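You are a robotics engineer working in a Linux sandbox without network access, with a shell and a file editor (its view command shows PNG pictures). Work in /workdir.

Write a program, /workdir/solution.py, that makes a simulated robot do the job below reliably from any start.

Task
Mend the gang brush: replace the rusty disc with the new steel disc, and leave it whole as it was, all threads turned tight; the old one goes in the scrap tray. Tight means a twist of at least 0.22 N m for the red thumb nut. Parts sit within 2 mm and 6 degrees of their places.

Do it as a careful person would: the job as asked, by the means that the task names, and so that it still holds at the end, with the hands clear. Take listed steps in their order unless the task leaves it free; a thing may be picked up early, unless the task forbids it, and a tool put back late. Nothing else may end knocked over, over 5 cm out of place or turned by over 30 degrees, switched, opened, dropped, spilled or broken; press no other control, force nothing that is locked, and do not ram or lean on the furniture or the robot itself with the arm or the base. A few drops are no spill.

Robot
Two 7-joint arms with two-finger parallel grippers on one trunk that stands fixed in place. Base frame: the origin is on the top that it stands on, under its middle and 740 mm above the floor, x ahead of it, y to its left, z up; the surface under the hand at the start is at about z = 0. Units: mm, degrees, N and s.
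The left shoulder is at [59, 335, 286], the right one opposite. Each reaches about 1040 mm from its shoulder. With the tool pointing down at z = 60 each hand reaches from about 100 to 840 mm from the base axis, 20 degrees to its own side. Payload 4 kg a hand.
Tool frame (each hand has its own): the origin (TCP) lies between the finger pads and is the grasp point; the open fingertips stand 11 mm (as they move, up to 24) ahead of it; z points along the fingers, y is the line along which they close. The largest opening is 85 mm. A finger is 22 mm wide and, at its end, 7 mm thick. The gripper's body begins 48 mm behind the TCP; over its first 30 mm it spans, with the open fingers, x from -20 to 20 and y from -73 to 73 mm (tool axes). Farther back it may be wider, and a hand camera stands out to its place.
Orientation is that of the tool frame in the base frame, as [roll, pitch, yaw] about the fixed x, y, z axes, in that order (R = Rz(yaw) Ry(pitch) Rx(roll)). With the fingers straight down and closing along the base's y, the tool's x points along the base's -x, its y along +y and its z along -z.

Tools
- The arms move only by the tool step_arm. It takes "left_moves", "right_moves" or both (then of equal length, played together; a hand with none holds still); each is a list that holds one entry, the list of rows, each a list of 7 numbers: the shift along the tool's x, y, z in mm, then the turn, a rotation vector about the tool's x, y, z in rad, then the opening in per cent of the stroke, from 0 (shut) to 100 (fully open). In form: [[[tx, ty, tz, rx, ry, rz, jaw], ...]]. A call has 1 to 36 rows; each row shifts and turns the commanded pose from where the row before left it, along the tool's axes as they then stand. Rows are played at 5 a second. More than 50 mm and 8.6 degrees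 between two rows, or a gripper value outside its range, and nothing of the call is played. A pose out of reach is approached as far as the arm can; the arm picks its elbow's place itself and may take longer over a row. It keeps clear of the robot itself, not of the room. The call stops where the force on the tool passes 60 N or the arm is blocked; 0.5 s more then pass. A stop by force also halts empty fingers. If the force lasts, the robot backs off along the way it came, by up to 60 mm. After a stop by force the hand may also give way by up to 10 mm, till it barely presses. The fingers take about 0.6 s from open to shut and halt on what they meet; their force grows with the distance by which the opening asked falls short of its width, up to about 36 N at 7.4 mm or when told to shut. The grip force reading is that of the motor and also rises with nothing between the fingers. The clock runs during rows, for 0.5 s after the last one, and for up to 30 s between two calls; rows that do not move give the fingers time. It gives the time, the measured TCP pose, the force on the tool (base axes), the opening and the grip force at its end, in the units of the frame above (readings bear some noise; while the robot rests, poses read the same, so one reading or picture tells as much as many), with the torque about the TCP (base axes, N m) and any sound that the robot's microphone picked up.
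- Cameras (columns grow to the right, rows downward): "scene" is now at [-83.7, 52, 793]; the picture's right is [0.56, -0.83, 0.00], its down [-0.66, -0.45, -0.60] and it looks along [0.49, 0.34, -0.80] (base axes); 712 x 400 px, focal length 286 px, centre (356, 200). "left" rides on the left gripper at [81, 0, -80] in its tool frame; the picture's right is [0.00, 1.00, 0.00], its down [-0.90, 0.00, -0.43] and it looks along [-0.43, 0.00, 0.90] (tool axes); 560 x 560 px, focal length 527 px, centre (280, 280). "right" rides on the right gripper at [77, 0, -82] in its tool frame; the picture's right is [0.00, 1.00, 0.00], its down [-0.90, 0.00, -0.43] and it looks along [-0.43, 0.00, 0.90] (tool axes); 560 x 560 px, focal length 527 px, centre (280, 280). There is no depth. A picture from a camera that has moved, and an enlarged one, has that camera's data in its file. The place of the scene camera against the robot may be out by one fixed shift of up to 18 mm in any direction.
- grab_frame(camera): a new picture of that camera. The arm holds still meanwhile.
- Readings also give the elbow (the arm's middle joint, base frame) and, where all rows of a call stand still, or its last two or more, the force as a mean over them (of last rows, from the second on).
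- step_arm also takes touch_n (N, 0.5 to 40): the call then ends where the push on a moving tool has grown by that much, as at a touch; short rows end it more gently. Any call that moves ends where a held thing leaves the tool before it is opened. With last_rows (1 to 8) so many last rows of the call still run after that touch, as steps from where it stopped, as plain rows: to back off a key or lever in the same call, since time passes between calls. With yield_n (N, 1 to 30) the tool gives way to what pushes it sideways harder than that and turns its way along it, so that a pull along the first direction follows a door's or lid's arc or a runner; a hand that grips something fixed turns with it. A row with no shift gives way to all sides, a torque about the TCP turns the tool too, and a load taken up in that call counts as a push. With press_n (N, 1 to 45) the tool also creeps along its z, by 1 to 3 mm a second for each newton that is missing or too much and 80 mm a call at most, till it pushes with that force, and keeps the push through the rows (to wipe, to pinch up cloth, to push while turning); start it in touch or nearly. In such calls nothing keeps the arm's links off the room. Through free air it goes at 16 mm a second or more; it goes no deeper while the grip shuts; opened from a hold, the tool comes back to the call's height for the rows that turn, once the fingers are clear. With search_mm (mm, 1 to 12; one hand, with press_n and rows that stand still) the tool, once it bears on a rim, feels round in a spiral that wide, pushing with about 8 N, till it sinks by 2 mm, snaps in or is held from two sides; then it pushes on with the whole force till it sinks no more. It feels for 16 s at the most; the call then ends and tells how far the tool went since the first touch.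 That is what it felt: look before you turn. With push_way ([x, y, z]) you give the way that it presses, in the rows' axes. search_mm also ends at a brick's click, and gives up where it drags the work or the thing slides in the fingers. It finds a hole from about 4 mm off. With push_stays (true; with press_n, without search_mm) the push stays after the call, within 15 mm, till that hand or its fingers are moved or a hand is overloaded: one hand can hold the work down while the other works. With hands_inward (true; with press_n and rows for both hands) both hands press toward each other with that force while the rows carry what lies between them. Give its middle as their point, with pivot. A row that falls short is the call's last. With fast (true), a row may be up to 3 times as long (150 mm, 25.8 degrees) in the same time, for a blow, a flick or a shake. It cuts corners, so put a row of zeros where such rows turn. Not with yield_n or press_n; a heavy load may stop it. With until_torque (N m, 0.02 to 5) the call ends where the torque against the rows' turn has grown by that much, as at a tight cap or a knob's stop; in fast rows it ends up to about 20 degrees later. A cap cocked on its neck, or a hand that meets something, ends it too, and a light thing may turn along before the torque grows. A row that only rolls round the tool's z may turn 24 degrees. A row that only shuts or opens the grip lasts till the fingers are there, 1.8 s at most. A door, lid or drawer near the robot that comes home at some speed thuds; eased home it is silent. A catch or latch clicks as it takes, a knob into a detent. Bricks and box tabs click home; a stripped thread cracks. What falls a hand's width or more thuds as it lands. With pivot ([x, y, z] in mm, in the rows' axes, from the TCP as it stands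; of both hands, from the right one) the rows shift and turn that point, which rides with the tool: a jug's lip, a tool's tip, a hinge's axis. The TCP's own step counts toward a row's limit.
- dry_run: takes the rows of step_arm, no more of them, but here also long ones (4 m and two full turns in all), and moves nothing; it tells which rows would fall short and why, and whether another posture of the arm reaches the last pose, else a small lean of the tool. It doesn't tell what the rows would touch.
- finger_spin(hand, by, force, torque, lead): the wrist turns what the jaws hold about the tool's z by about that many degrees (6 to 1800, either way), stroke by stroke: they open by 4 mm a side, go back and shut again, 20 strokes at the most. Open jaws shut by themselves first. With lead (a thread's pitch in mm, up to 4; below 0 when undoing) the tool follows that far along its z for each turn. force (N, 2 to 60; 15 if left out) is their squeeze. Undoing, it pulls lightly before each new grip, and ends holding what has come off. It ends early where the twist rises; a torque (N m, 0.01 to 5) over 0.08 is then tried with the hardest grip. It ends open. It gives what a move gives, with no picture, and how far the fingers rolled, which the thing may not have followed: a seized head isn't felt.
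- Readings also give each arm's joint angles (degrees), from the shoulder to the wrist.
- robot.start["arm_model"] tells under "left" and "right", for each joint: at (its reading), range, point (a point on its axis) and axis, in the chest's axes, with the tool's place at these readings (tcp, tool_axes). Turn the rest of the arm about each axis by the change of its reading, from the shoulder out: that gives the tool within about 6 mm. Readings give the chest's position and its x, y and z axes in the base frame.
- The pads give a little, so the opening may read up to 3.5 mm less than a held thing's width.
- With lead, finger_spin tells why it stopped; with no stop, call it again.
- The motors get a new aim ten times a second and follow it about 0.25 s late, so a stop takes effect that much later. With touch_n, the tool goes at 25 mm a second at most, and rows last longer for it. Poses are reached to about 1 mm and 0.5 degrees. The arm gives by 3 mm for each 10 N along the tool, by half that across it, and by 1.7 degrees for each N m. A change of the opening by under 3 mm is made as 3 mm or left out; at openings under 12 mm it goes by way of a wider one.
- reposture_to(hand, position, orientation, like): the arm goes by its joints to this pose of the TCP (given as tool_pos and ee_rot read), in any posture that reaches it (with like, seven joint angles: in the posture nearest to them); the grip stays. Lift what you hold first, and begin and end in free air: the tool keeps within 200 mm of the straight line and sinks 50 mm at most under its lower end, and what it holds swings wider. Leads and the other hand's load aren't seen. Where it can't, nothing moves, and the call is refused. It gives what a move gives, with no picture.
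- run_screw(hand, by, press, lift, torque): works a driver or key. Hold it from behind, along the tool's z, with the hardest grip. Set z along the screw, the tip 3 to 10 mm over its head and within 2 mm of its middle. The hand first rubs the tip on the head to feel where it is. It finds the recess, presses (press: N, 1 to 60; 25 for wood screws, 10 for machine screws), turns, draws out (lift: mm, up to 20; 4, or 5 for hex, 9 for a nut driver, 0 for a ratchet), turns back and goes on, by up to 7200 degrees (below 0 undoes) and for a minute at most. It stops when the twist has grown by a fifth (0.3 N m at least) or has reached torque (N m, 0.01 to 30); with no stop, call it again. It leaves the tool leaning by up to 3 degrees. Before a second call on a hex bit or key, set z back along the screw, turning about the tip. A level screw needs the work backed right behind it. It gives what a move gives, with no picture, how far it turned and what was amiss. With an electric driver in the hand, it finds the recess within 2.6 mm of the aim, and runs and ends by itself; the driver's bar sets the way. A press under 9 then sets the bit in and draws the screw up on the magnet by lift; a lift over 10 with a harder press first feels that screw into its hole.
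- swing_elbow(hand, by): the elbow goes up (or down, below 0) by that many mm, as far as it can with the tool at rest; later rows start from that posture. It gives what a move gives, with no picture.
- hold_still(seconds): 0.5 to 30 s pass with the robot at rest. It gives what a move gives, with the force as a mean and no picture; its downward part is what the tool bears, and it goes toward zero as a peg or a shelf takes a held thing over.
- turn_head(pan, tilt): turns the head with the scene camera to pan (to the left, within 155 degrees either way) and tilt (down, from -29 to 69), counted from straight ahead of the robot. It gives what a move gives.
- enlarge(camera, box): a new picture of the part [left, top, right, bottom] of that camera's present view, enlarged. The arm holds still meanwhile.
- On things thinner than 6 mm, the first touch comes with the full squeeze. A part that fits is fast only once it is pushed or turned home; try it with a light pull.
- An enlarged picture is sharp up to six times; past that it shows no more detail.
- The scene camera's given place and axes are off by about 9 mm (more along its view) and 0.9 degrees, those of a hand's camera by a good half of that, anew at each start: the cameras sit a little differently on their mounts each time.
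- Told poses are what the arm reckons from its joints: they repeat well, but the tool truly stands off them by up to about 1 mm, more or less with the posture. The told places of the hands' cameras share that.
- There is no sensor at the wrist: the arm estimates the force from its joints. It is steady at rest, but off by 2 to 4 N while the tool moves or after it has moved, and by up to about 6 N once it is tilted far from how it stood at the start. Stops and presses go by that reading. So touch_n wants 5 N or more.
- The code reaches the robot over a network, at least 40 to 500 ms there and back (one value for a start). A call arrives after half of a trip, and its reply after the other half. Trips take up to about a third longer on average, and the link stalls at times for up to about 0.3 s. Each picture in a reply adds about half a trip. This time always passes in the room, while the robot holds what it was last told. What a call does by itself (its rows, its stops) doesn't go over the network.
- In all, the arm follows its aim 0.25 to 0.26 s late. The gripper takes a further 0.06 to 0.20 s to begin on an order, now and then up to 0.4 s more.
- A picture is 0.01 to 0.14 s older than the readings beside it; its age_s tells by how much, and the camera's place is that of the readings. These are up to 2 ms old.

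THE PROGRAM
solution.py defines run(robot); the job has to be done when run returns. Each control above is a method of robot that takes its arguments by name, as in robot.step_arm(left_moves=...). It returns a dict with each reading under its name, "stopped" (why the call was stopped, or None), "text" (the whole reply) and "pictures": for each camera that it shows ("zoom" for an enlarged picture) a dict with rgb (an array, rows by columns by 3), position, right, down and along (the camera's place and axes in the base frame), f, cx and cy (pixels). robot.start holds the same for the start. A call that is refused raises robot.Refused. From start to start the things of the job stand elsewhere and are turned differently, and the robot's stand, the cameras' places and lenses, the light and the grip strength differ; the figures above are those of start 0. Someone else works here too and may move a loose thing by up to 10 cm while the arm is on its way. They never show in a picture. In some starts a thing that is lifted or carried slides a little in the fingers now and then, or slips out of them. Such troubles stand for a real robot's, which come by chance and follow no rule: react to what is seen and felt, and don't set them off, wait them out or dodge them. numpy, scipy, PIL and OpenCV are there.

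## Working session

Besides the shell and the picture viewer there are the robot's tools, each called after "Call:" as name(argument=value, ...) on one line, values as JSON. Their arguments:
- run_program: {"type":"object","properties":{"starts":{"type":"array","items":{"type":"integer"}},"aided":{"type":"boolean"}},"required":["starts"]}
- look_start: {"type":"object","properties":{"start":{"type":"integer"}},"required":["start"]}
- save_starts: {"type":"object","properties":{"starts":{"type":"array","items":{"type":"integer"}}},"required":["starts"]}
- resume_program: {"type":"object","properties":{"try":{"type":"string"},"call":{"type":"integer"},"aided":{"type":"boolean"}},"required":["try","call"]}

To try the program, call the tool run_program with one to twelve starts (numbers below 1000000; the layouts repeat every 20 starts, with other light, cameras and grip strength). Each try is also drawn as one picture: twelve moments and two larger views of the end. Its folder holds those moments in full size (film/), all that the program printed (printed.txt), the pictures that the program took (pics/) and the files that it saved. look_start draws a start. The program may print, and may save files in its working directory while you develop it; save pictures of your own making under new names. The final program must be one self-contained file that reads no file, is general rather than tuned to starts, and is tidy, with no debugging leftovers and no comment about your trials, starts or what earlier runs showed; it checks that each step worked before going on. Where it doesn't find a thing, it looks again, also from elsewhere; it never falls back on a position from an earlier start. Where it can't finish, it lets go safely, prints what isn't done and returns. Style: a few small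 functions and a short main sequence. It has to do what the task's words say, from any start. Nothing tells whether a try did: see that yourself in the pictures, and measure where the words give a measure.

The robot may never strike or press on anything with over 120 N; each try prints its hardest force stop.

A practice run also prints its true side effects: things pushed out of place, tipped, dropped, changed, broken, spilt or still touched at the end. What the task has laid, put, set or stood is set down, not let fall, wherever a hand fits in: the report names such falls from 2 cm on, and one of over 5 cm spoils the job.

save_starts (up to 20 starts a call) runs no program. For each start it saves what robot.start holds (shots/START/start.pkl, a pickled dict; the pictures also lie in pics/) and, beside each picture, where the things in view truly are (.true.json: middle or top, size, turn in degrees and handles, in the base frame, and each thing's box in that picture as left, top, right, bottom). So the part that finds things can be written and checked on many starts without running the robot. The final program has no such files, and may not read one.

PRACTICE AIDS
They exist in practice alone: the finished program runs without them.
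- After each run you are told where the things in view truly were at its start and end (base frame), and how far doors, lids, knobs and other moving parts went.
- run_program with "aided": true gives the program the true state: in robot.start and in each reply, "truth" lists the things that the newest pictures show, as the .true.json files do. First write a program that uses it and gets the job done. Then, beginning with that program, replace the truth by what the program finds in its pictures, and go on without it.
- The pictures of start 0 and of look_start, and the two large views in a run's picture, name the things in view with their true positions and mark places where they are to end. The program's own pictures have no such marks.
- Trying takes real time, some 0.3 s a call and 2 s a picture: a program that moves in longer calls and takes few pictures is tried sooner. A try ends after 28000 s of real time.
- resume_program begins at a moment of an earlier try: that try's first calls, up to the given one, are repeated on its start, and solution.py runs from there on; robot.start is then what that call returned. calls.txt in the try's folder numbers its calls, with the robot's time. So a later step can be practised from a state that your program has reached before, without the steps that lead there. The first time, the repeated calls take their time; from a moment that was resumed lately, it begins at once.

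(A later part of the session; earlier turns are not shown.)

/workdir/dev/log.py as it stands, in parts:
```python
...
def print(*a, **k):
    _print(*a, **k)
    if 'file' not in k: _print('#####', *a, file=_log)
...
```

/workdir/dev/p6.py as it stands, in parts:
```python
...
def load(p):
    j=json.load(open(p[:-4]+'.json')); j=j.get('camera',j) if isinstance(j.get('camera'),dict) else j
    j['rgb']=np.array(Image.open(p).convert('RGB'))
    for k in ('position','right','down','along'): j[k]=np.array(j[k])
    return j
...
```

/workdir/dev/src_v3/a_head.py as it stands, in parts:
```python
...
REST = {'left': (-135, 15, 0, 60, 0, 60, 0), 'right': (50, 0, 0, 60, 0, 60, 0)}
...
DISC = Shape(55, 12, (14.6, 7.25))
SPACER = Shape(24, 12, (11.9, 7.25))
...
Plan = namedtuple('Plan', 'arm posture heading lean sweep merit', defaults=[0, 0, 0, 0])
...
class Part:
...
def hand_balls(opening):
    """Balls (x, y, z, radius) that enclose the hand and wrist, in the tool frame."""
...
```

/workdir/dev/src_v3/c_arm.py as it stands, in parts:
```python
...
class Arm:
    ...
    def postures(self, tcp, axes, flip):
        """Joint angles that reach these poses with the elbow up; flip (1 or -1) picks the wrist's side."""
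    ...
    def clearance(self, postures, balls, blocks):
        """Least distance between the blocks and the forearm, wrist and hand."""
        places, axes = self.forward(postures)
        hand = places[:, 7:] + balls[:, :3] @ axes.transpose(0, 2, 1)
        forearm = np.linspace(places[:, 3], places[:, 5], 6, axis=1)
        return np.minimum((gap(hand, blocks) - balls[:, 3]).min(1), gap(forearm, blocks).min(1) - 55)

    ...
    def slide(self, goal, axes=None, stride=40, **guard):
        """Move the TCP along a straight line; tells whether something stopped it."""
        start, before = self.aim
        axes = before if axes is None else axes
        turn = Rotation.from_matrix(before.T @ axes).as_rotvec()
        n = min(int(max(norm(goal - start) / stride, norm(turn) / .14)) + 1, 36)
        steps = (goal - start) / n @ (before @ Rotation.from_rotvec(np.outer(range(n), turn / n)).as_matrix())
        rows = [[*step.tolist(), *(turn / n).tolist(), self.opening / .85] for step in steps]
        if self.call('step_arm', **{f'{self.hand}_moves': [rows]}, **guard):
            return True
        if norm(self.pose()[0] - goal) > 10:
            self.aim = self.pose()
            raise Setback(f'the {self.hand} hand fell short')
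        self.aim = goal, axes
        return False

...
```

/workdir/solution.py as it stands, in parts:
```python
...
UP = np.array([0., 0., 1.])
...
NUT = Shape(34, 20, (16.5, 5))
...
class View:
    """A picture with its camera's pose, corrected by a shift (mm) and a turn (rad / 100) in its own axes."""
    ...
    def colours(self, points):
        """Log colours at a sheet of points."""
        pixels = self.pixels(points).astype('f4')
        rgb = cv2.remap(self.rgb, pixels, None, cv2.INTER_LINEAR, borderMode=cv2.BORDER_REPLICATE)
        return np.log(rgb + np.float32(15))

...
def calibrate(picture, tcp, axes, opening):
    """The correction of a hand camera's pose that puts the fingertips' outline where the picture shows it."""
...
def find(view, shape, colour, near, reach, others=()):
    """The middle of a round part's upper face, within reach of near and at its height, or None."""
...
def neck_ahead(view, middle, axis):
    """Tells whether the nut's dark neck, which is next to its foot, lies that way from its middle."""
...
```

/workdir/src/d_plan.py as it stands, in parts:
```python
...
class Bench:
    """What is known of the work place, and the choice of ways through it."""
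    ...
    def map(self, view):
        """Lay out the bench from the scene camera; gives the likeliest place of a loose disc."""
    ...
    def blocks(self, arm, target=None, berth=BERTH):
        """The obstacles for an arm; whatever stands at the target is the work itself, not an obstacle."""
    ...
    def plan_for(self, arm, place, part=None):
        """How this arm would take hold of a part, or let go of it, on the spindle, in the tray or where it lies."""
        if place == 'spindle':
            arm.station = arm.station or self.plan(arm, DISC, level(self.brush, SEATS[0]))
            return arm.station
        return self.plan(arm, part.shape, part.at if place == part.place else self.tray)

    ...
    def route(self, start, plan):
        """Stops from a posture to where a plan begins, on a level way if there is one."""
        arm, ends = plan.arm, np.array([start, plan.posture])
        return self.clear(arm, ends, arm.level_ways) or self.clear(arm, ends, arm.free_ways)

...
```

```bash
cd /workdir && ls runs/044_start216 runs/044_start216/pics | tail -50; tail -130 runs/044_start216/calls.txt | cut -c1-200
```

```text
860_right.json
860_right.png
863_right.json
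863_right.png
877_left.json
877_left.png
880_left.json
880_left.png
884_left.json
884_left.png
886_left.json
886_left.png
889_left.json
889_left.png
892_left.json
892_left.png
897_left.json
897_left.png
903_left.json
903_left.png
906_left.json
906_left.png
910_left.json
910_left.png
913_left.json
913_left.png
919_left.json
919_left.png
922_left.json
922_left.png
924_left.json
924_left.png
926_left.json
926_left.png
933_left.json
933_left.png
936_left.json
936_left.png
940_left.json
940_left.png
947_left.json
947_left.png
953_left.json
953_left.png
956_left.json
956_left.png
963_left.json
963_left.png
971_right.json
971_right.png
767 1761.0 s reposture_to
768 1763.3 s reposture_to
769 1763.8 s grab_frame
770 1766.8 s reposture_to
771 1769.6 s reposture_to
772 1772.3 s reposture_to
773 1774.4 s reposture_to
774 1774.9 s grab_frame
775 1777.7 s reposture_to
776 1778.1 s grab_frame
777 1781.7 s reposture_to
778 1783.8 s reposture_to
779 1785.7 s reposture_to
780 1786.2 s grab_frame
781 1789.9 s reposture_to
782 1791.6 s reposture_to
783 1793.7 s reposture_to
784 1794.2 s grab_frame
785 1797.1 s reposture_to
786 1799.3 s reposture_to
787 1799.7 s grab_frame
788 1804.2 s reposture_to
789 1807.5 s reposture_to
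790 1807.9 s grab_frame
791 1813.1 s reposture_to
792 1816.7 s reposture_to
793 1821.3 s reposture_to
794 1825.3 s reposture_to
795 1828.3 s reposture_to
796 1830.5 s reposture_to
797 1832.5 s reposture_to
798 1837.8 s reposture_to
799 1842.3 s reposture_to
800 1842.7 s grab_frame
801 1846.3 s reposture_to
802 1848.7 s reposture_to
803 1849.2 s grab_frame
804 1852.6 s reposture_to
805 1854.7 s reposture_to
806 1856.8 s reposture_to
807 1857.3 s grab_frame
808 1860.2 s reposture_to
809 1860.6 s grab_frame
810 1863.7 s reposture_to
811 1866.0 s reposture_to
812 1866.4 s grab_frame
813 1869.4 s reposture_to
814 1872.2 s reposture_to
815 1872.6 s grab_frame
816 1876.7 s reposture_to
817 1878.7 s reposture_to
818 1881.3 s reposture_to
819 1881.8 s grab_frame
820 1885.3 s reposture_to
821 1888.7 s reposture_to
822 1892.2 s reposture_to
823 1895.7 s reposture_to
824 1898.6 s reposture_to
825 1899.0 s grab_frame
826 1904.2 s reposture_to
827 1908.2 s reposture_to
828 1908.7 s grab_frame
829 1911.5 s reposture_to
830 1913.4 s reposture_to
831 1916.1 s reposture_to
832 1916.6 s grab_frame
833 1919.2 s reposture_to
834 1921.3 s reposture_to
835 1921.7 s grab_frame
836 1924.3 s reposture_to
837 1926.7 s reposture_to
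838 1929.3 s reposture_to
839 1931.1 s reposture_to
840 1933.7 s reposture_to
841 1934.1 s grab_frame
842 1937.3 s reposture_to
843 1940.4 s reposture_to
844 1941.0 s grab_frame
845 1945.1 s reposture_to
846 1945.6 s grab_frame
847 1949.4 s reposture_to
848 1949.8 s grab_frame
849 1953.0 s reposture_to
850 1955.2 s reposture_to
851 1958.2 s reposture_to
852 1961.1 s reposture_to
853 1964.0 s reposture_to
854 1966.2 s reposture_to
855 1966.7 s grab_frame
856 1969.4 s reposture_to
857 1971.6 s reposture_to
858 1972.0 s grab_frame
859 1975.1 s reposture_to
860 1977.1 s reposture_to
861 1979.6 s reposture_to
862 1980.0 s grab_frame
863 1984.4 s reposture_to
864 1987.9 s reposture_to
865 1991.3 s reposture_to
866 1994.3 s reposture_to
867 1997.5 s reposture_to
868 1998.0 s grab_frame
869 2001.6 s reposture_to
870 2004.9 s reposture_to
871 2007.7 s reposture_to
872 2010.4 s reposture_to
873 2010.9 s grab_frame
874 2013.6 s reposture_to
875 2016.0 s reposture_to
876 2016.5 s grab_frame
877 2019.6 s reposture_to
878 2022.1 s reposture_to
879 2025.0 s reposture_to
880 2027.4 s reposture_to
881 2029.5 s reposture_to
882 2032.2 s reposture_to
883 2032.6 s grab_frame
884 2036.9 s reposture_to
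885 2041.1 s reposture_to
886 2044.9 s reposture_to
887 2047.3 s reposture_to
888 2052.1 s reposture_to
889 2056.6 s reposture_to
890 2058.3 s reposture_to
891 2058.7 s grab_frame
892 2061.5 s reposture_to
893 2065.1 s reposture_to
894 2068.6 s reposture_to
895 2072.2 s reposture_to
896 2074.4 s reposture_to
```

```bash
cd /workdir && cat > dev/m216.py <<'E'
import glob, cv2, numpy as np, sys, json, os
def montage(run, lo, hi, out, n=24):
    fs=[f for f in sorted(glob.glob(f'runs/{run}/pics/*.png')) if lo<=int(os.path.basename(f)[:3])<=hi][:n]
    ims=[]
    for f in fs:
        im=cv2.resize(cv2.imread(f),(320,320)); cv2.putText(im,os.path.basename(f),(4,16),0,.55,(0,255,255),2); ims.append(im)
    while len(ims)%6: ims.append(np.zeros((320,320,3),'u1'))
    cv2.imwrite(out,np.vstack([np.hstack(ims[i:i+6]) for i in range(0,len(ims),6)]))
if __name__=='__main__':
    montage(sys.argv[1],int(sys.argv[2]),int(sys.argv[3]),sys.argv[4])
E
ls runs/044_start216/pics/*.png | xargs -n1 basename | tr '\n' ' '; echo; grep -n finger_spin runs/044_start216/calls.txt | tail -3; awk '$1>=640 && $1<=720' runs/044_start216/calls.txt | tr '\n' ';' | sed 's/reposture_to/R/g; s/step_arm/S/g; s/grab_frame/G/g'; echo; ls runs/044_start220/pics/*.png | xargs -n1 basename | tr '\n' ' '; echo;  awk '$1>=560' runs/044_start220/calls.txt | tr '\n' ';' | sed 's/reposture_to/R/g; s/step_arm/S/g; s/grab_frame/G/g'; cat runs/044_start220/pics/$(ls runs/044_start220/pics | grep json | tail -1)
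```

```text
000_left.png 000_right.png 000_scene.png 012_scene.png 016_right.png 020_right.png 021_right.png 023_right.png 027_right.png 030_right.png 032_right.png 249_left.png 283_left.png 285_left.png 287_left.png 290_left.png 292_left.png 296_left.png 298_left.png 310_left.png 314_left.png 318_left.png 320_left.png 336_left.png 338_left.png 345_left.png 347_left.png 357_left.png 361_left.png 363_left.png 375_left.png 378_left.png 382_left.png 384_left.png 395_left.png 398_left.png 402_left.png 404_left.png 411_left.png 417_left.png 419_left.png 425_left.png 434_left.png 436_left.png 442_left.png 444_left.png 448_left.png 454_left.png 456_left.png 483_left.png 492_left.png 501_left.png 503_left.png 521_left.png 523_left.png 525_left.png 530_left.png 535_left.png 537_left.png 546_left.png 550_left.png 555_left.png 557_left.png 567_left.png 569_left.png 573_left.png 580_left.png 582_left.png 599_left.png 601_left.png 605_left.png 610_left.png 612_left.png 621_left.png 623_left.png 625_left.png 629_left.png 637_left.png 639_left.png 651_left.png 653_left.png 655_left.png 657_left.png 659_left.png 661_left.png 665_left.png 673_left.png 675_left.png 677_left.png 679_left.png 682_left.png 684_left.png 686_left.png 689_left.png 692_left.png 694_left.png 698_left.png 705_right.png 709_right.png 711_right.png 717_right.png 721_right.png 729_left.png 732_left.png 734_left.png 741_left.png 743_left.png 746_left.png 749_left.png 753_left.png 757_left.png 764_left.png 768_left.png 770_left.png 774_left.png 777_left.png 779_left.png 783_left.png 786_left.png 788_left.png 794_left.png 799_left.png 804_left.png 807_left.png 810_left.png 820_right.png 822_right.png 824_right.png 828_right.png 835_right.png 837_right.png 841_right.png 846_right.png 848_right.png 853_right.png 857_right.png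 860_right.png 863_right.png 877_left.png 880_left.png 884_left.png 886_left.png 889_left.png 892_left.png 897_left.png 903_left.png 906_left.png 910_left.png 913_left.png 919_left.png 922_left.png 924_left.png 926_left.png 933_left.png 936_left.png 940_left.png 947_left.png 953_left.png 956_left.png 963_left.png 971_right.png 
200:200 565.8 s finger_spin
218:218 619.2 s finger_spin
231:231 651.9 s finger_spin
640 1454.0 s G;641 1459.7 s R;642 1460.1 s G;643 1462.7 s R;644 1466.0 s R;645 1468.6 s R;646 1470.7 s R;647 1473.1 s R;648 1473.6 s G;649 1477.0 s R;650 1481.2 s R;651 1483.3 s R;652 1483.8 s G;653 1489.0 s R;654 1493.4 s R;655 1497.6 s R;656 1500.7 s R;657 1504.4 s R;658 1508.1 s R;659 1511.8 s R;660 1512.3 s G;661 1518.7 s R;662 1523.4 s R;663 1523.8 s G;664 1527.8 s R;665 1528.2 s G;666 1532.2 s R;667 1533.7 s R;668 1536.2 s R;669 1538.3 s R;670 1540.6 s R;671 1541.1 s G;672 1543.9 s R;673 1544.4 s G;674 1547.7 s R;675 1550.0 s R;676 1550.4 s G;677 1553.3 s R;678 1555.3 s R;679 1555.8 s G;680 1558.6 s R;681 1560.6 s R;682 1563.2 s R;683 1563.7 s G;684 1566.5 s R;685 1568.8 s R;686 1571.5 s R;687 1572.0 s G;688 1575.8 s R;689 1578.2 s R;690 1580.5 s R;691 1583.0 s R;692 1584.9 s R;693 1587.0 s R;694 1587.4 s G;695 1590.7 s R;696 1592.9 s R;697 1595.2 s R;698 1595.7 s G;699 1598.4 s R;700 1598.8 s G;701 1602.0 s R;702 1603.8 s R;703 1606.1 s R;704 1606.5 s G;705 1609.8 s R;706 1610.3 s G;707 1613.0 s R;708 1613.4 s G;709 1617.3 s R;710 1619.3 s R;711 1621.6 s R;712 1622.1 s G;713 1625.1 s R;714 1626.9 s R;715 1627.5 s G;716 1630.5 s R;717 1630.9 s G;718 1634.0 s R;719 1636.3 s R;720 1638.4 s R;
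000_left.png 000_right.png 000_scene.png 012_scene.png 016_right.png 023_right.png 024_right.png 028_right.png 032_right.png 034_right.png 038_right.png 041_right.png 046_right.png 049_right.png 056_right.png 261_left.png 266_left.png 270_left.png 273_left.png 292_left.png 295_left.png 302_left.png 304_left.png 325_left.png 331_left.png 339_left.png 341_left.png 350_left.png 354_left.png 356_left.png 369_left.png 373_left.png 377_left.png 379_left.png 394_left.png 400_left.png 404_left.png 406_left.png 413_left.png 421_left.png 424_left.png 428_left.png 436_left.png 438_left.png 457_left.png 459_left.png 463_left.png 471_left.png 474_left.png 492_left.png 504_right.png 512_right.png 514_right.png 529_right.png 531_right.png 533_right.png 535_right.png 537_right.png 539_right.png 544_right.png 554_left.png 556_left.png 569_left.png 582_right.png 584_right.png 597_left.png 599_left.png 611_left.png 626_right.png 628_right.png 642_left.png 644_left.png 654_left.png 658_left.png 660_left.png 670_left.png 674_left.png 676_left.png 687_left.png 
560 1113.9 s R;561 1116.6 s R;562 1116.7 s G;563 1119.4 s R;564 1119.5 s G;565 1122.5 s R;566 1126.2 s R;567 1130.1 s R;568 1131.8 s R;569 1133.2 s S;570 1136.6 s R;571 1140.1 s R;572 1143.7 s R;573 1147.1 s R;574 1149.8 s R;575 1150.7 s S;576 1151.5 s S;577 1151.6 s G;578 1153.5 s S;579 1153.6 s G;580 1154.6 s S;581 1157.2 s S;582 1159.1 s S;583 1161.9 s S;584 1164.9 s R;585 1166.1 s S;586 1169.4 s S;587 1170.6 s S;588 1172.2 s S;589 1172.2 s G;590 1173.9 s R;591 1174.7 s S;592 1175.5 s S;593 1175.6 s G;594 1177.5 s S;595 1177.6 s G;596 1178.6 s S;597 1181.2 s S;598 1182.9 s S;599 1185.7 s S;600 1189.7 s R;601 1190.9 s S;602 1194.1 s S;603 1195.3 s S;604 1196.7 s S;605 1196.8 s G;606 1198.8 s R;607 1199.6 s S;608 1200.3 s S;609 1200.5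 s G;610 1202.4 s S;611 1202.4 s G;612 1203.4 s S;613 1206.0 s S;614 1207.7 s S;615 1210.5 s S;616 1213.7 s R;617 1214.9 s S;618 1218.2 s S;619 1219.2 s S;620 1220.8 s S;621 1220.8 s G;622 1223.7 s S;623 1226.5 s S;624 1229.1 s S;625 1232.1 s S;626 1235.4 s S;627 1238.0 s S;628 1241.0 s S;629 1243.8 s S;630 1246.7 s S;631 1249.4 s S;632 1252.1 s S;633 1254.9 s S;634 1257.6 s S;635 1260.4 s S;636 1263.1 s S;{"position": [270.2, -89.1, 291.6], "right": [0.5003, -0.8659, -0.0028], "down": [-0.8385, -0.4837, -0.2509], "along": [0.2159, 0.1278, -0.9681], "f": 526.9, "cx": 280.0, "cy": 280.0, "age_s": 0.09}
```

```bash
cd /workdir && python dev/m216.py 044_start216 599 689 dev/m_a.png && python dev/m216.py 044_start220 611 690 dev/m_b.png; python dev/m216.py 044_start220 261 430 dev/m_c.png; awk '$1>=560 && $1<=640' runs/044_start216/calls.txt | tr '\n' ';' | sed 's/reposture_to/R/g; s/step_arm/S/g; s/grab_frame/G/g'; ls dev | tr '\n' ' '
```

```text
560 1292.6 s G;561 1296.4 s S;562 1297.8 s S;563 1299.1 s S;564 1299.6 s G;565 1303.5 s R;566 1307.5 s R;567 1311.1 s R;568 1314.4 s R;569 1315.8 s S;570 1317.0 s S;571 1317.5 s G;572 1319.6 s S;573 1320.0 s G;574 1321.4 s S;575 1324.3 s S;576 1326.3 s S;577 1329.3 s S;578 1333.5 s R;579 1336.5 s R;580 1339.3 s R;581 1342.2 s R;582 1343.5 s S;583 1345.1 s S;584 1345.5 s G;585 1346.9 s S;586 1347.3 s G;587 1348.8 s S;588 1349.2 s G;589 1350.7 s S;590 1351.1 s G;591 1352.6 s S;592 1353.0 s G;593 1354.4 s S;594 1354.9 s G;595 1357.9 s S;596 1359.2 s S;597 1360.3 s S;598 1360.8 s G;599 1362.2 s S;600 1363.7 s S;601 1365.7 s R;602 1370.4 s R;603 1375.1 s R;604 1376.5 s R;605 1377.0 s G;606 1378.9 s R;607 1379.4 s G;608 1382.1 s R;609 1382.5 s G;610 1385.1 s R;611 1385.6 s G;612 1388.4 s R;613 1390.2 s R;614 1390.6 s G;615 1393.9 s R;616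 1394.2 s G;617 1397.1 s R;618 1397.6 s G;619 1401.1 s R;620 1403.0 s R;621 1403.5 s G;622 1406.8 s R;623 1409.0 s R;624 1409.5 s G;625 1413.4 s R;626 1413.9 s G;627 1416.9 s R;628 1420.3 s R;629 1422.5 s R;630 1422.9 s G;631 1427.8 s R;632 1432.0 s R;633 1435.8 s R;634 1438.5 s R;635 1443.1 s R;636 1447.7 s R;637 1448.2 s G;638 1451.7 s R;639 1453.5 s R;640 1454.0 s G;b1.py b10.py b11.py b12.py b2.py b3.py b4.py b5.py b6.py b7.py b8.py b9.py c2.py cal.py carry.py clean_v1.py clean_v2.py clean_v3.py clean_v4.py e1.py e10.py e11.py e2.py e3.py e4.py e5.py e6.py e7.py e8.py e9.py ed.py edit1.py edit2.py edit3.py edit4.py g1.py g2.py kin.py lay.py lib.py log.py m216.py m_a.png m_b.png m_c.png mont.py p1.py p10.py p2.py p3.py p4.py p5.py p6.py p7.py p8.pkl p8.py p9.py post.py probe.py q1.py q2.py q3.py q4.py r1.py ref.py ref2.py ref3.py ref4.pkl ref4.py ref5.py ref6.py res1.py res2.py rim.py scores.py show.sh sim.py sim2.py sim3.py slips.py src_v2 src_v3 st1.py t1.py t2.py t3.py t4.py t5.py t6.py t7.py tints.py tints2.py tints3.py v1.py v2.py v3.py v4.py x1.py 
```

View /workdir/dev/m_a.png

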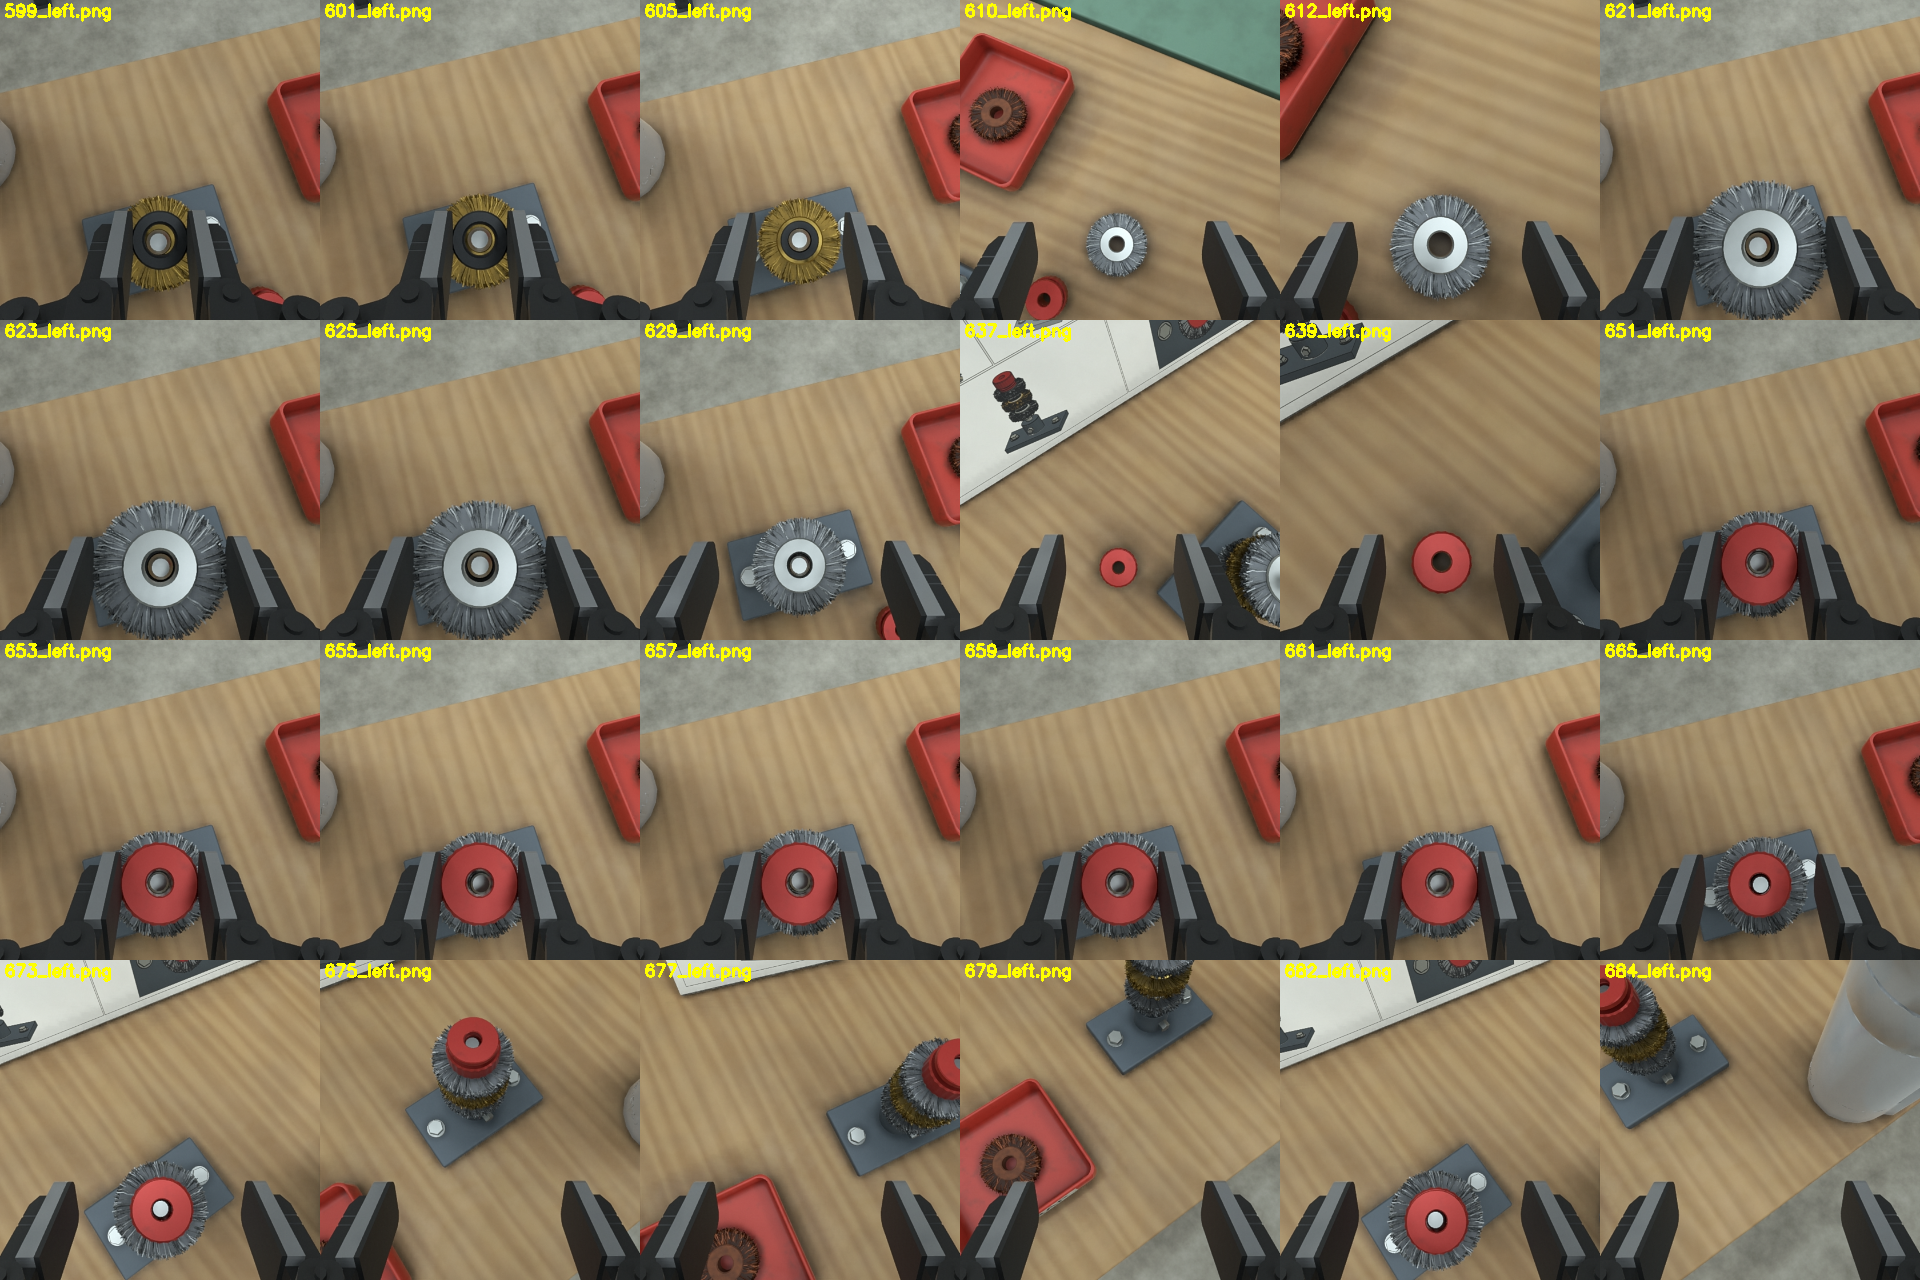

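View /workdir/dev/m_b.png

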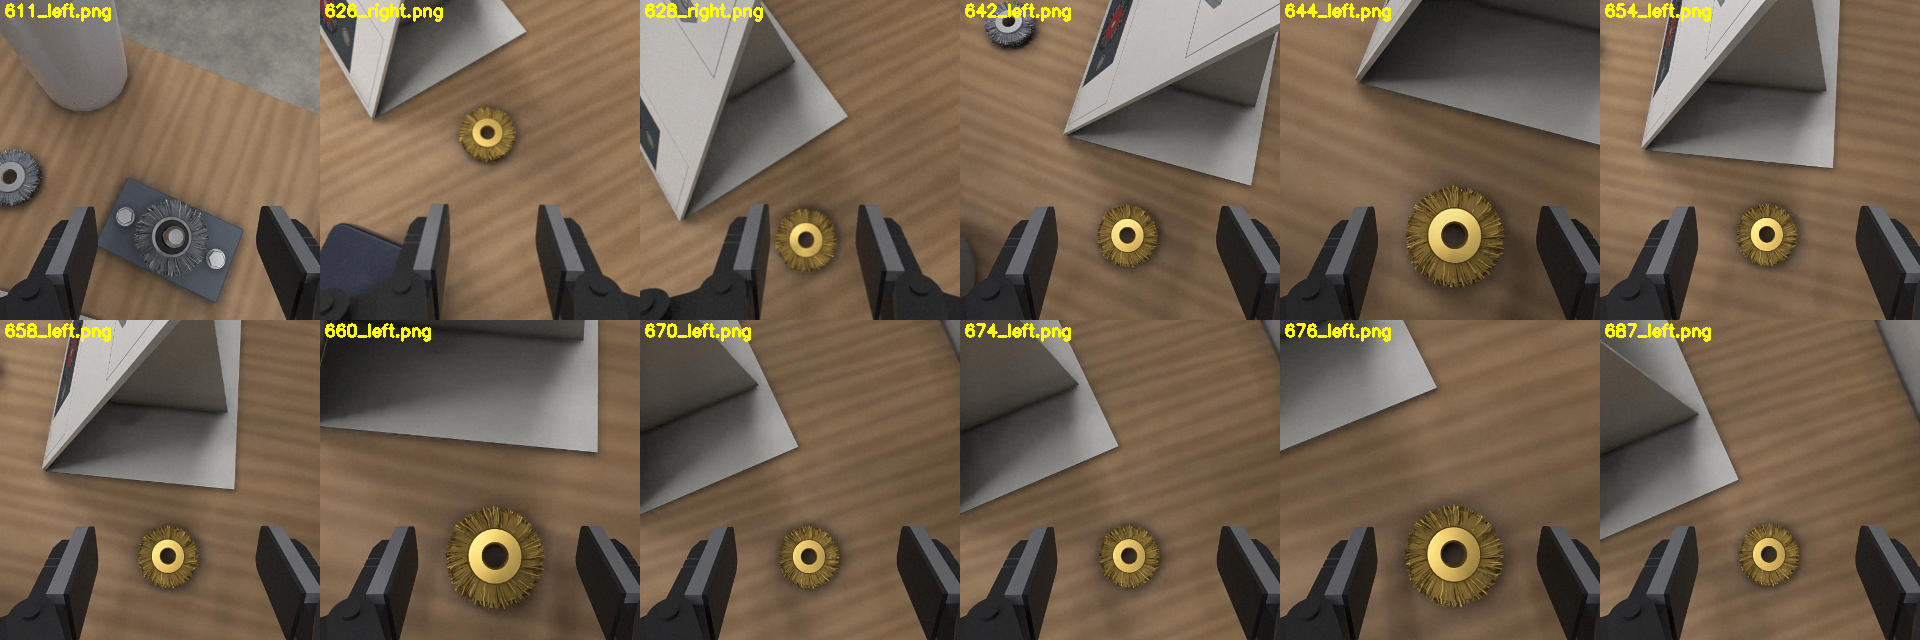

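```bash
cd /workdir && python - <<'E'
import cv2, numpy as np
P='runs/044_start216/pics/'
names=['016_right','020_right','021_right','023_right','249_left','283_left','285_left','287_left','290_left','292_left','296_left','298_left']
ims=[]
for n in names:
    im=cv2.resize(cv2.imread(P+n+'.png'),(400,400)); cv2.putText(im,n,(4,16),0,.55,(0,255,255),2); ims.append(im)
def crop(n,box):
    im=cv2.imread(P+n+'.png')[box[1]:box[3],box[0]:box[2]]; im=cv2.resize(im,(400,400),interpolation=cv2.INTER_CUBIC); cv2.putText(im,n,(4,16),0,.55,(0,255,255),2); return im
ims+= [crop('675_left',(180,80,360,260)),crop('677_left',(400,100,560,260)),crop('665_left',(190,340,370,520)),crop('661_left',(190,340,370,520))]
cv2.imwrite('dev/m_a.png',np.vstack([np.hstack(ims[i:i+4]) for i in range(0,16,4)]))
E
cat dev/lib.py | head -50; ls shots | head -30
```

```text
import time
import numpy as np
from scipy.spatial.transform import Rotation as Rot
np.set_printoptions(precision=2, suppress=True, linewidth=160)
UP=np.array([0,0,1.])
def frame(heading, lean):
    h=np.array([np.cos(np.radians(heading)),np.sin(np.radians(heading)),0]); s,c=np.sin(np.radians(lean)),np.cos(np.radians(lean))
    x=c*h+s*UP; z=s*h-c*UP
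    return np.column_stack([x,np.cross(z,x),z])
class Kin:
    def __init__(s, start, hand):
        m=start['arm_model'][hand]; c=np.array(start['chest position'])
        s.at=np.array(m['at']); s.rng=np.array(m['range']); s.pt=np.array(m['point'])+c; s.ax=np.array(m['axis']); s.ax/=np.linalg.norm(s.ax,axis=1)[:,None]
        s.tcp=np.array(m['tcp'])+c; s.R=np.array(m['tool_axes']).T
    def fk(s,q):
        R=np.eye(3); t=np.zeros(3); P=[];A=[]
        for i in range(7):
            P.append(R@s.pt[i]+t); A.append(R@s.ax[i])
            Q=Rot.from_rotvec(s.ax[i]*np.radians(q[i]-s.at[i])).as_matrix()
            t=R@(s.pt[i]-Q@s.pt[i])+t; R=R@Q
        return R@s.tcp+t, R@s.R, np.array(P), np.array(A)
    def ik(s,p,R,q0,it=100):
        q=np.array(q0,float)
        for _ in range(it):
            t,Q,P,A=s.fk(q)
            e=np.r_[(p-t)/300,Rot.from_matrix(R@Q.T).as_rotvec()]
            if np.linalg.norm(e)<1e-4: return q
            J=np.vstack([np.cross(A,t-P).T/300,A.T])
            d=J.T@np.linalg.solve(J@J.T+1e-3*np.eye(6),e)
            q=np.clip(q+np.degrees(d)*min(1,0.3/np.abs(d).max()),s.rng[:,0],s.rng[:,1])
        return None
class Bot:
    def __init__(s,robot):
        s.r=robot; s.showq=False; s.aim={}; s.last=dict(robot.start); s.jaw={h:100. for h in('left','right')}
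    def call(s,name,quiet=False,**k):
        t=time.time(); r=getattr(s.r,name)(**k)
        s.last.update(r)
        if not quiet:
            h=k.get('hand') or ('left' if 'left_moves' in k else 'right')
            if 'time_s' in r: print(name[:6],h[0],r.get('time_s'),(r.get('stopped') or '')[11:60],r.get(h+'_tool_pos'),r.get(h+'_ee_rot'),'F',r.get(h+'_wrist_force'),'T',r.get(h+'_torque'),'o',r.get(h+'_opening'),r.get(h+'_finger_force'),*(['q',r.get(h+'_joint angles')] if s.showq else []),'%.1fs'%(time.time()-t))
            for l in r['text'].split('\n'):
                if not l.startswith(('left_','right_','chest','head','time_s','stopped','hardest','stops so')) and 'joints allow' not in l and 'f, cx' not in l and l.strip() and l!='taken': print('     !!',l)
        return r
    def pose(s,h):
        return np.array(s.last[h+'_tool_pos']),Rot.from_euler('xyz',s.last[h+'_ee_rot'],degrees=True).as_matrix()
    def rows(s,h,way,jaw=None,step=40,turn=8):
        p,R=s.aim.get(h) or s.pose(h); rows=[]
        if jaw is not None: s.jaw[h]=jaw
        for p1,R1 in way:
            p1=np.array(p1,float); R1=R if R1 is None else R1
0
1
10
11
111
12
13
14
15
16
17
18
19
2
204
208
3
4
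5
6
7
8
9
```

View /workdir/dev/m_a.png

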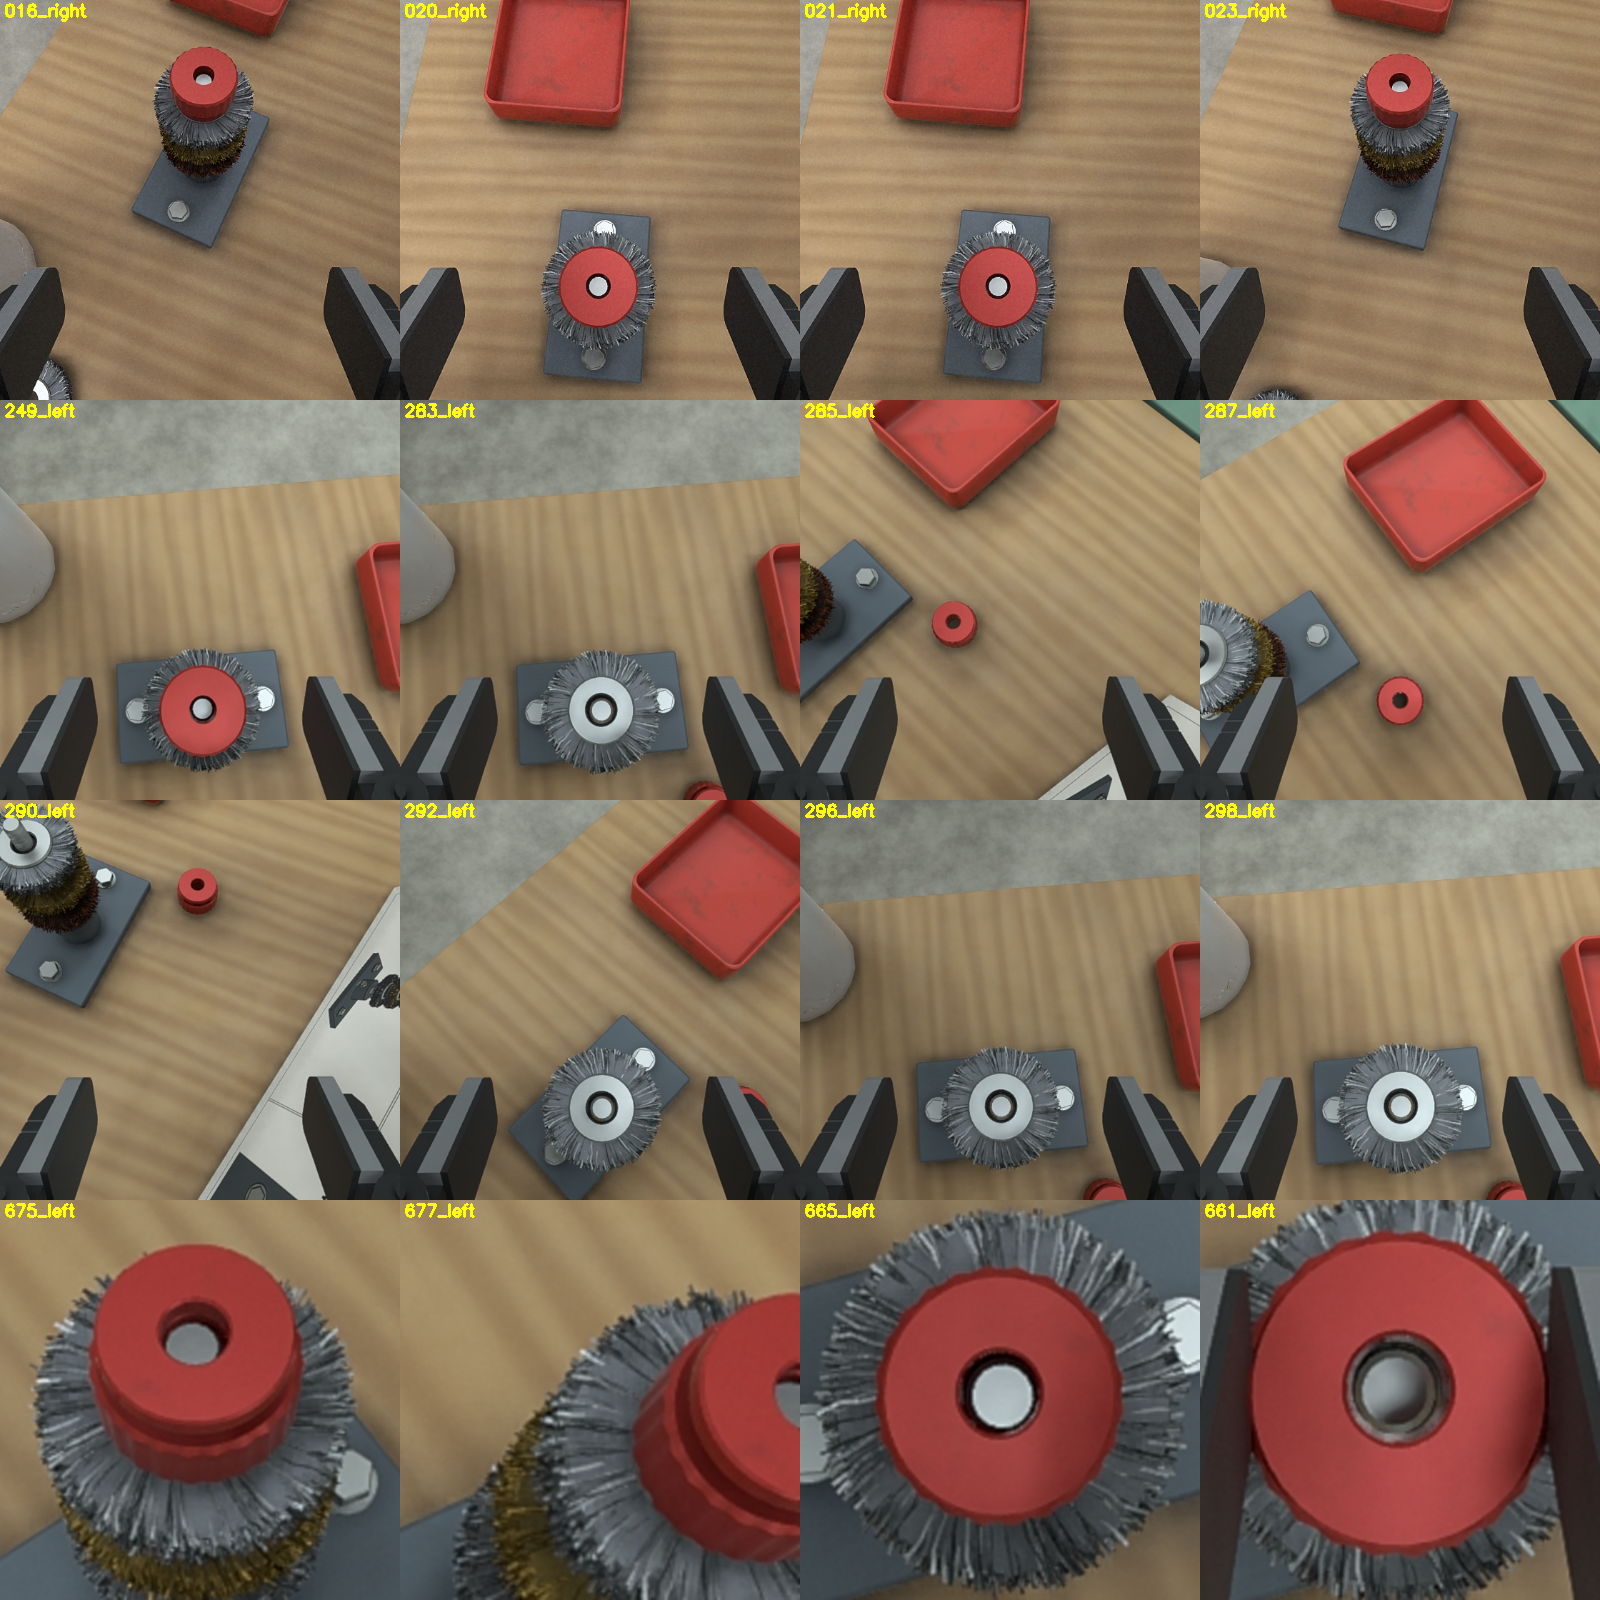

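```bash
cd /workdir && cat > dev/u1.py <<'E'
import sys, json, glob, os, pickle, cv2, numpy as np
sys.path.insert(0,'/workdir')
import solution as S
from solution import *
def pic(f):
    d=json.load(open(f[:-4]+'.json')); d={k:np.array(v) if isinstance(v,list) else v for k,v in d.items()}
    d['rgb']=cv2.imread(f)[...,::-1].copy(); return d
CAM=np.column_stack([[0,1,0],[-.9,0,-.43],[-.43,0,.9]])
def tool(p,hand):
    st=pickle.load(open('/workdir/shots/0/start.pkl','rb')); q=st['pictures'][hand]
    R0=Rotation.from_euler('xyz',st[hand+'_ee_rot'],degrees=True).as_matrix()
    C0=np.column_stack([q['right'],q['down'],q['along']]); rel=R0.T@C0; off=R0.T@(np.array(q['position'])-st[hand+'_tool_pos'])
    R=np.column_stack([p['right'],p['down'],p['along']])@np.linalg.inv(rel); R=Rotation.from_matrix(R).as_matrix()
    return p['position']-R@off,R
def mount(run,hand):
    p=pic(f'/workdir/runs/{run}/pics/000_{hand}.png'); return calibrate(p,*tool(p,hand),85)
if __name__=='__main__':
    run='044_start216'; m=mount(run,'left'); print(m)
    V=lambda n:View(pic(f'/workdir/runs/{run}/pics/{n}_left.png'),m)
    t=find(V('285'),NUT,'red',np.array([330,400,20.]),170); print(t)
    t=find(V('287'),NUT,'red',t,10); print(t)
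    v=V('290'); t2=find(v,NUT,'red',t,10); print(t2, v.at)
    for tt in (t,t2):
        if tt is None: continue
        middle=tt-10*UP; axis=UP
        across = np.cross(v.at - middle, axis)
        turns = Rotation.from_rotvec(np.outer(range(50, 131, 5), axis), degrees=True)
        rim = middle + turns.apply(across / norm(across) * (NUT.width / 2 - 1))
        hs=np.arange(-14,15)
        print(np.round(v.colours(rim + np.multiply.outer(hs, axis)[:, None]).mean((1, 2)),2), neck_ahead(v,middle,UP))
E
python dev/u1.py; grep -l "upside_down=True" runs/*/log.txt | head; cat dev/rim.py | head -40
```

```text
[-0.80197472  0.05727829  0.33485894 -0.12906037  0.84800302  0.20239388]
[357.0624783  341.77466791  20.        ]
[357.47312127 343.41723982  20.        ]
[353.77734959 340.95339203  20.        ] [295.9568056  187.89959883 290.45862521]
[3.98 3.93 3.91 3.9  3.91 3.92 3.94 3.98 4.01 4.   3.98 3.95 3.89 3.84
 3.81 3.8  3.8  3.87 4.   4.18 4.31 4.43 4.53 4.61 4.68 4.73 4.76 4.78
 4.79] False
[4.43 4.42 4.41 4.39 4.32 4.13 3.91 3.82 3.84 3.86 3.88 3.9  3.92 3.93
 3.93 3.99 4.1  4.19 4.17 3.92 3.59 3.44 3.5  3.73 3.94 3.97 4.07 4.36
 4.69] False
from tints import *
import pickle
run='/workdir/runs/030_start111'
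for p in sorted(glob.glob(run+'/pics/*_*.png')):
    n=int(os.path.basename(p)[:3])
    if n<497 or 'scene' in p: continue
    v=View(load(p)); part=Part('nut',NUT,'red',112,'lost',np.array([280,170,0.]),True)
    r=find_on_rim(v,part,170)
    if r or v.sees(np.array([301,161,17.])): print(n,v.at.round(),v.pixels(np.array([301,161,17.])).round(),r and (r[0].round(1),round(r[1]),np.round(r[2],1),neck_ahead(v,r[0],direction(r[1]))))
```

```bash
cd /workdir && cat > dev/u2.py <<'E'
from u1 import *
import time
class R: pass
def state(run='044_start220',shot='0'):
    r=R(); r.start=pickle.load(open(f'/workdir/shots/{shot}/start.pkl','rb')); b=Bench(r)
    b.map(View(pic(f'/workdir/runs/{run}/pics/012_scene.png')))
    b.brush=np.array([255,354,0.]); b.plate_yaw=45; b.tray=np.array([361,530,4.]); b.tray_yaw=45
    b.arms.reverse()
    return b
def posture(b,run,n):
    arm=b.arms[0]; t,Rm=tool(pic(f'/workdir/runs/{run}/pics/{n}_left.png'),'left')
    return [arm.postures(t[None],Rm[None],f)[0] for f in (1,-1)],t
if __name__=='__main__':
    b=state(); print(b.leaflet); arm=b.arms[0]
    b.parts=[Part('nut',NUT,'red',112,'bench',np.array([510,490,0.])),Part('s',DISC,'grey',100,'bench',np.array([148,230,0.])),Part('sp',SPACER,'grey',88,'bench',np.array([9,191,0.])),Part('b',DISC,'brass',76,'bench',np.array([272,-89,0.]))]
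    for n in (377,379,394,400,404,406,413,597,599,611,642,654,658,670,674,687):
        qs,t=posture(b,'044_start220',n); print(n,t.round(),[q.round() for q in qs])
    qs,t=posture(b,'044_start220',687)
    balls=np.vstack([hand_balls(85), (0, 0, 0, DISC.width / 2)])
    for q in qs:
        t0=time.time()
        print(q.round(),arm.clearance(q[None],balls,b.blocks(arm)),b.route(q,Plan(arm,np.array(REST['left']))),time.time()-t0)
        st=b.plan_for(arm,'spindle'); print(st.posture.round(), b.route(q,st))
    print(b.plan_for(b.arms[1],'spindle'), b.plan_for(b.arms[1],'bench',b.parts[-1]))
E
cd dev && python u2.py; cd ..; nproc; ls -d runs/039* | head -2; grep -n -i "nut" runs/039_start*/log.txt | head -20
```

```text
(array([407.72228783, 157.99421662,   0.        ]), (np.float32(214.83017), np.int64(133)), np.float32(-125.90972))
377 [258. 340. 179.] [array([  39.,   19.,    0.,  130.,   28.,   66., -158.]), array([  39.,   19.,    0.,  130., -152.,  -66.,   22.])]
379 [257. 341. 136.] [array([  39.,   26.,    0.,  133.,   30.,   58., -163.]), array([  39.,   26.,    0.,  133., -150.,  -58.,   17.])]
394 [-43. 128. 179.] [array([ 141.,   26.,    0.,  116.,   18.,   75., -162.]), array([ 141.,   26.,    0.,  116., -162.,  -75.,   18.])]
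400 [253. 342. 179.] [array([  44.,   16.,    0.,  135.,   31.,   63., -157.]), array([  44.,   16.,    0.,  135., -149.,  -63.,   23.])]
404 [256. 343. 179.] [array([  38.,   18.,    0.,  131.,   28.,   66., -158.]), array([  38.,   18.,    0.,  131., -152.,  -66.,   22.])]
406 [256. 342. 120.] [array([  39.,   28.,    0.,  134.,   32.,   55., -166.]), array([  39.,   28.,    0.,  134., -148.,  -55.,   14.])]
413 [337. 390. 179.] [array([  29.,   17.,    0.,  133.,   47.,   56., -146.]), array([  29.,   17.,    0.,  133., -133.,  -56.,   34.])]
597 [191. -41. 179.] [array([  84.,   45.,    0.,   78.,   17.,   94., -158.]), array([  84.,   45.,    0.,   78., -163.,  -94.,   22.])]
599 [189. -40.  68.] [array([  84.,   54.,    0.,   82.,   17.,   82., -162.]), array([  84.,   54.,    0.,   82., -163.,  -82.,   18.])]
611 [264. 349. 179.] [array([   7.,   28.,    0.,  113.,    8.,   79., -172.]), array([   7.,   28.,    0.,  113., -172.,  -79.,    8.])]
642 [187. -41. 179.] [array([  84.,   45.,    0.,   78.,   16.,   95., -158.]), array([  84.,   45.,    0.,   78., -164.,  -95.,   22.])]
654 [225. -59. 179.] [array([  83.,   45.,    0.,   77.,   23.,   92., -150.]), array([  83.,   45.,    0.,   77., -157.,  -92.,   30.])]
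658 [225. -58. 179.] [array([  83.,   45.,    0.,   77.,   23.,   92., -150.]), array([  83.,   45.,    0.,   77., -157.,  -92.,   30.])]
670 [221. -94. 179.] [array([  91.,   40.,    0.,   86.,   34.,   79., -136.]), array([  91.,   40.,    0.,   86., -146.,  -79.,   44.])]
674 [220. -95. 179.] [array([  91.,   41.,    0.,   86.,   34.,   79., -136.]), array([  91.,   41.,    0.,   86., -146.,  -79.,   44.])]
687 [260. -95. 179.] [array([  87.,   41.,    0.,   86.,   36.,   77., -133.]), array([  87.,   41.,    0.,   86., -144.,  -77.,   47.])]
[  87.   41.    0.   86.   36.   77. -133.] [13.83151438] [] 0.6783697605133057
[  38.   18.    0.  131.   28.   66. -158.] [array([  86.89281983,    0.6481421 ,    0.        ,   86.22674724,
         35.95269245,   77.03511995, -132.7732354 ]), array([  37.6510622 ,  -22.15889144,    0.        ,  131.0883254 ,
         28.35498297,   65.73903111, -157.57534344]), array([  37.6510622 ,   17.84110856,    0.        ,  131.0883254 ,
         28.35498297,   65.73903111, -157.57534344])]
[  87.   41.    0.   86. -144.  -77.   47.] [13.51091937] [] 0.5656177997589111
[  38.   18.    0.  131.   28.   66. -158.] []
Plan(arm=<solution.Arm object at 0x7f07b5b834d0>, posture=array([ 64.44595398,  41.57643172,   0.        ,  84.14426077,
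       -49.7502922 ,  29.3231423 ,  74.54535709]), heading=100, lean=40, sweep=0, merit=np.float64(35.46058053291742)) None
2
runs/039_start174
runs/039_start185
runs/039_start185/log.txt:586:##### nut: the fingers do not hold it
runs/039_start186/log.txt:633:##### nut: reposture_to was refused: it found no way there; nothing moved
runs/039_start187/log.txt:813:##### nut: reposture_to was refused: it found no way there; nothing moved
runs/039_start194/log.txt:641:##### nut: reposture_to was refused: it found no way there; nothing moved
runs/039_start199/log.txt:561:##### nut: reposture_to was refused: it found no way there; nothing moved
```

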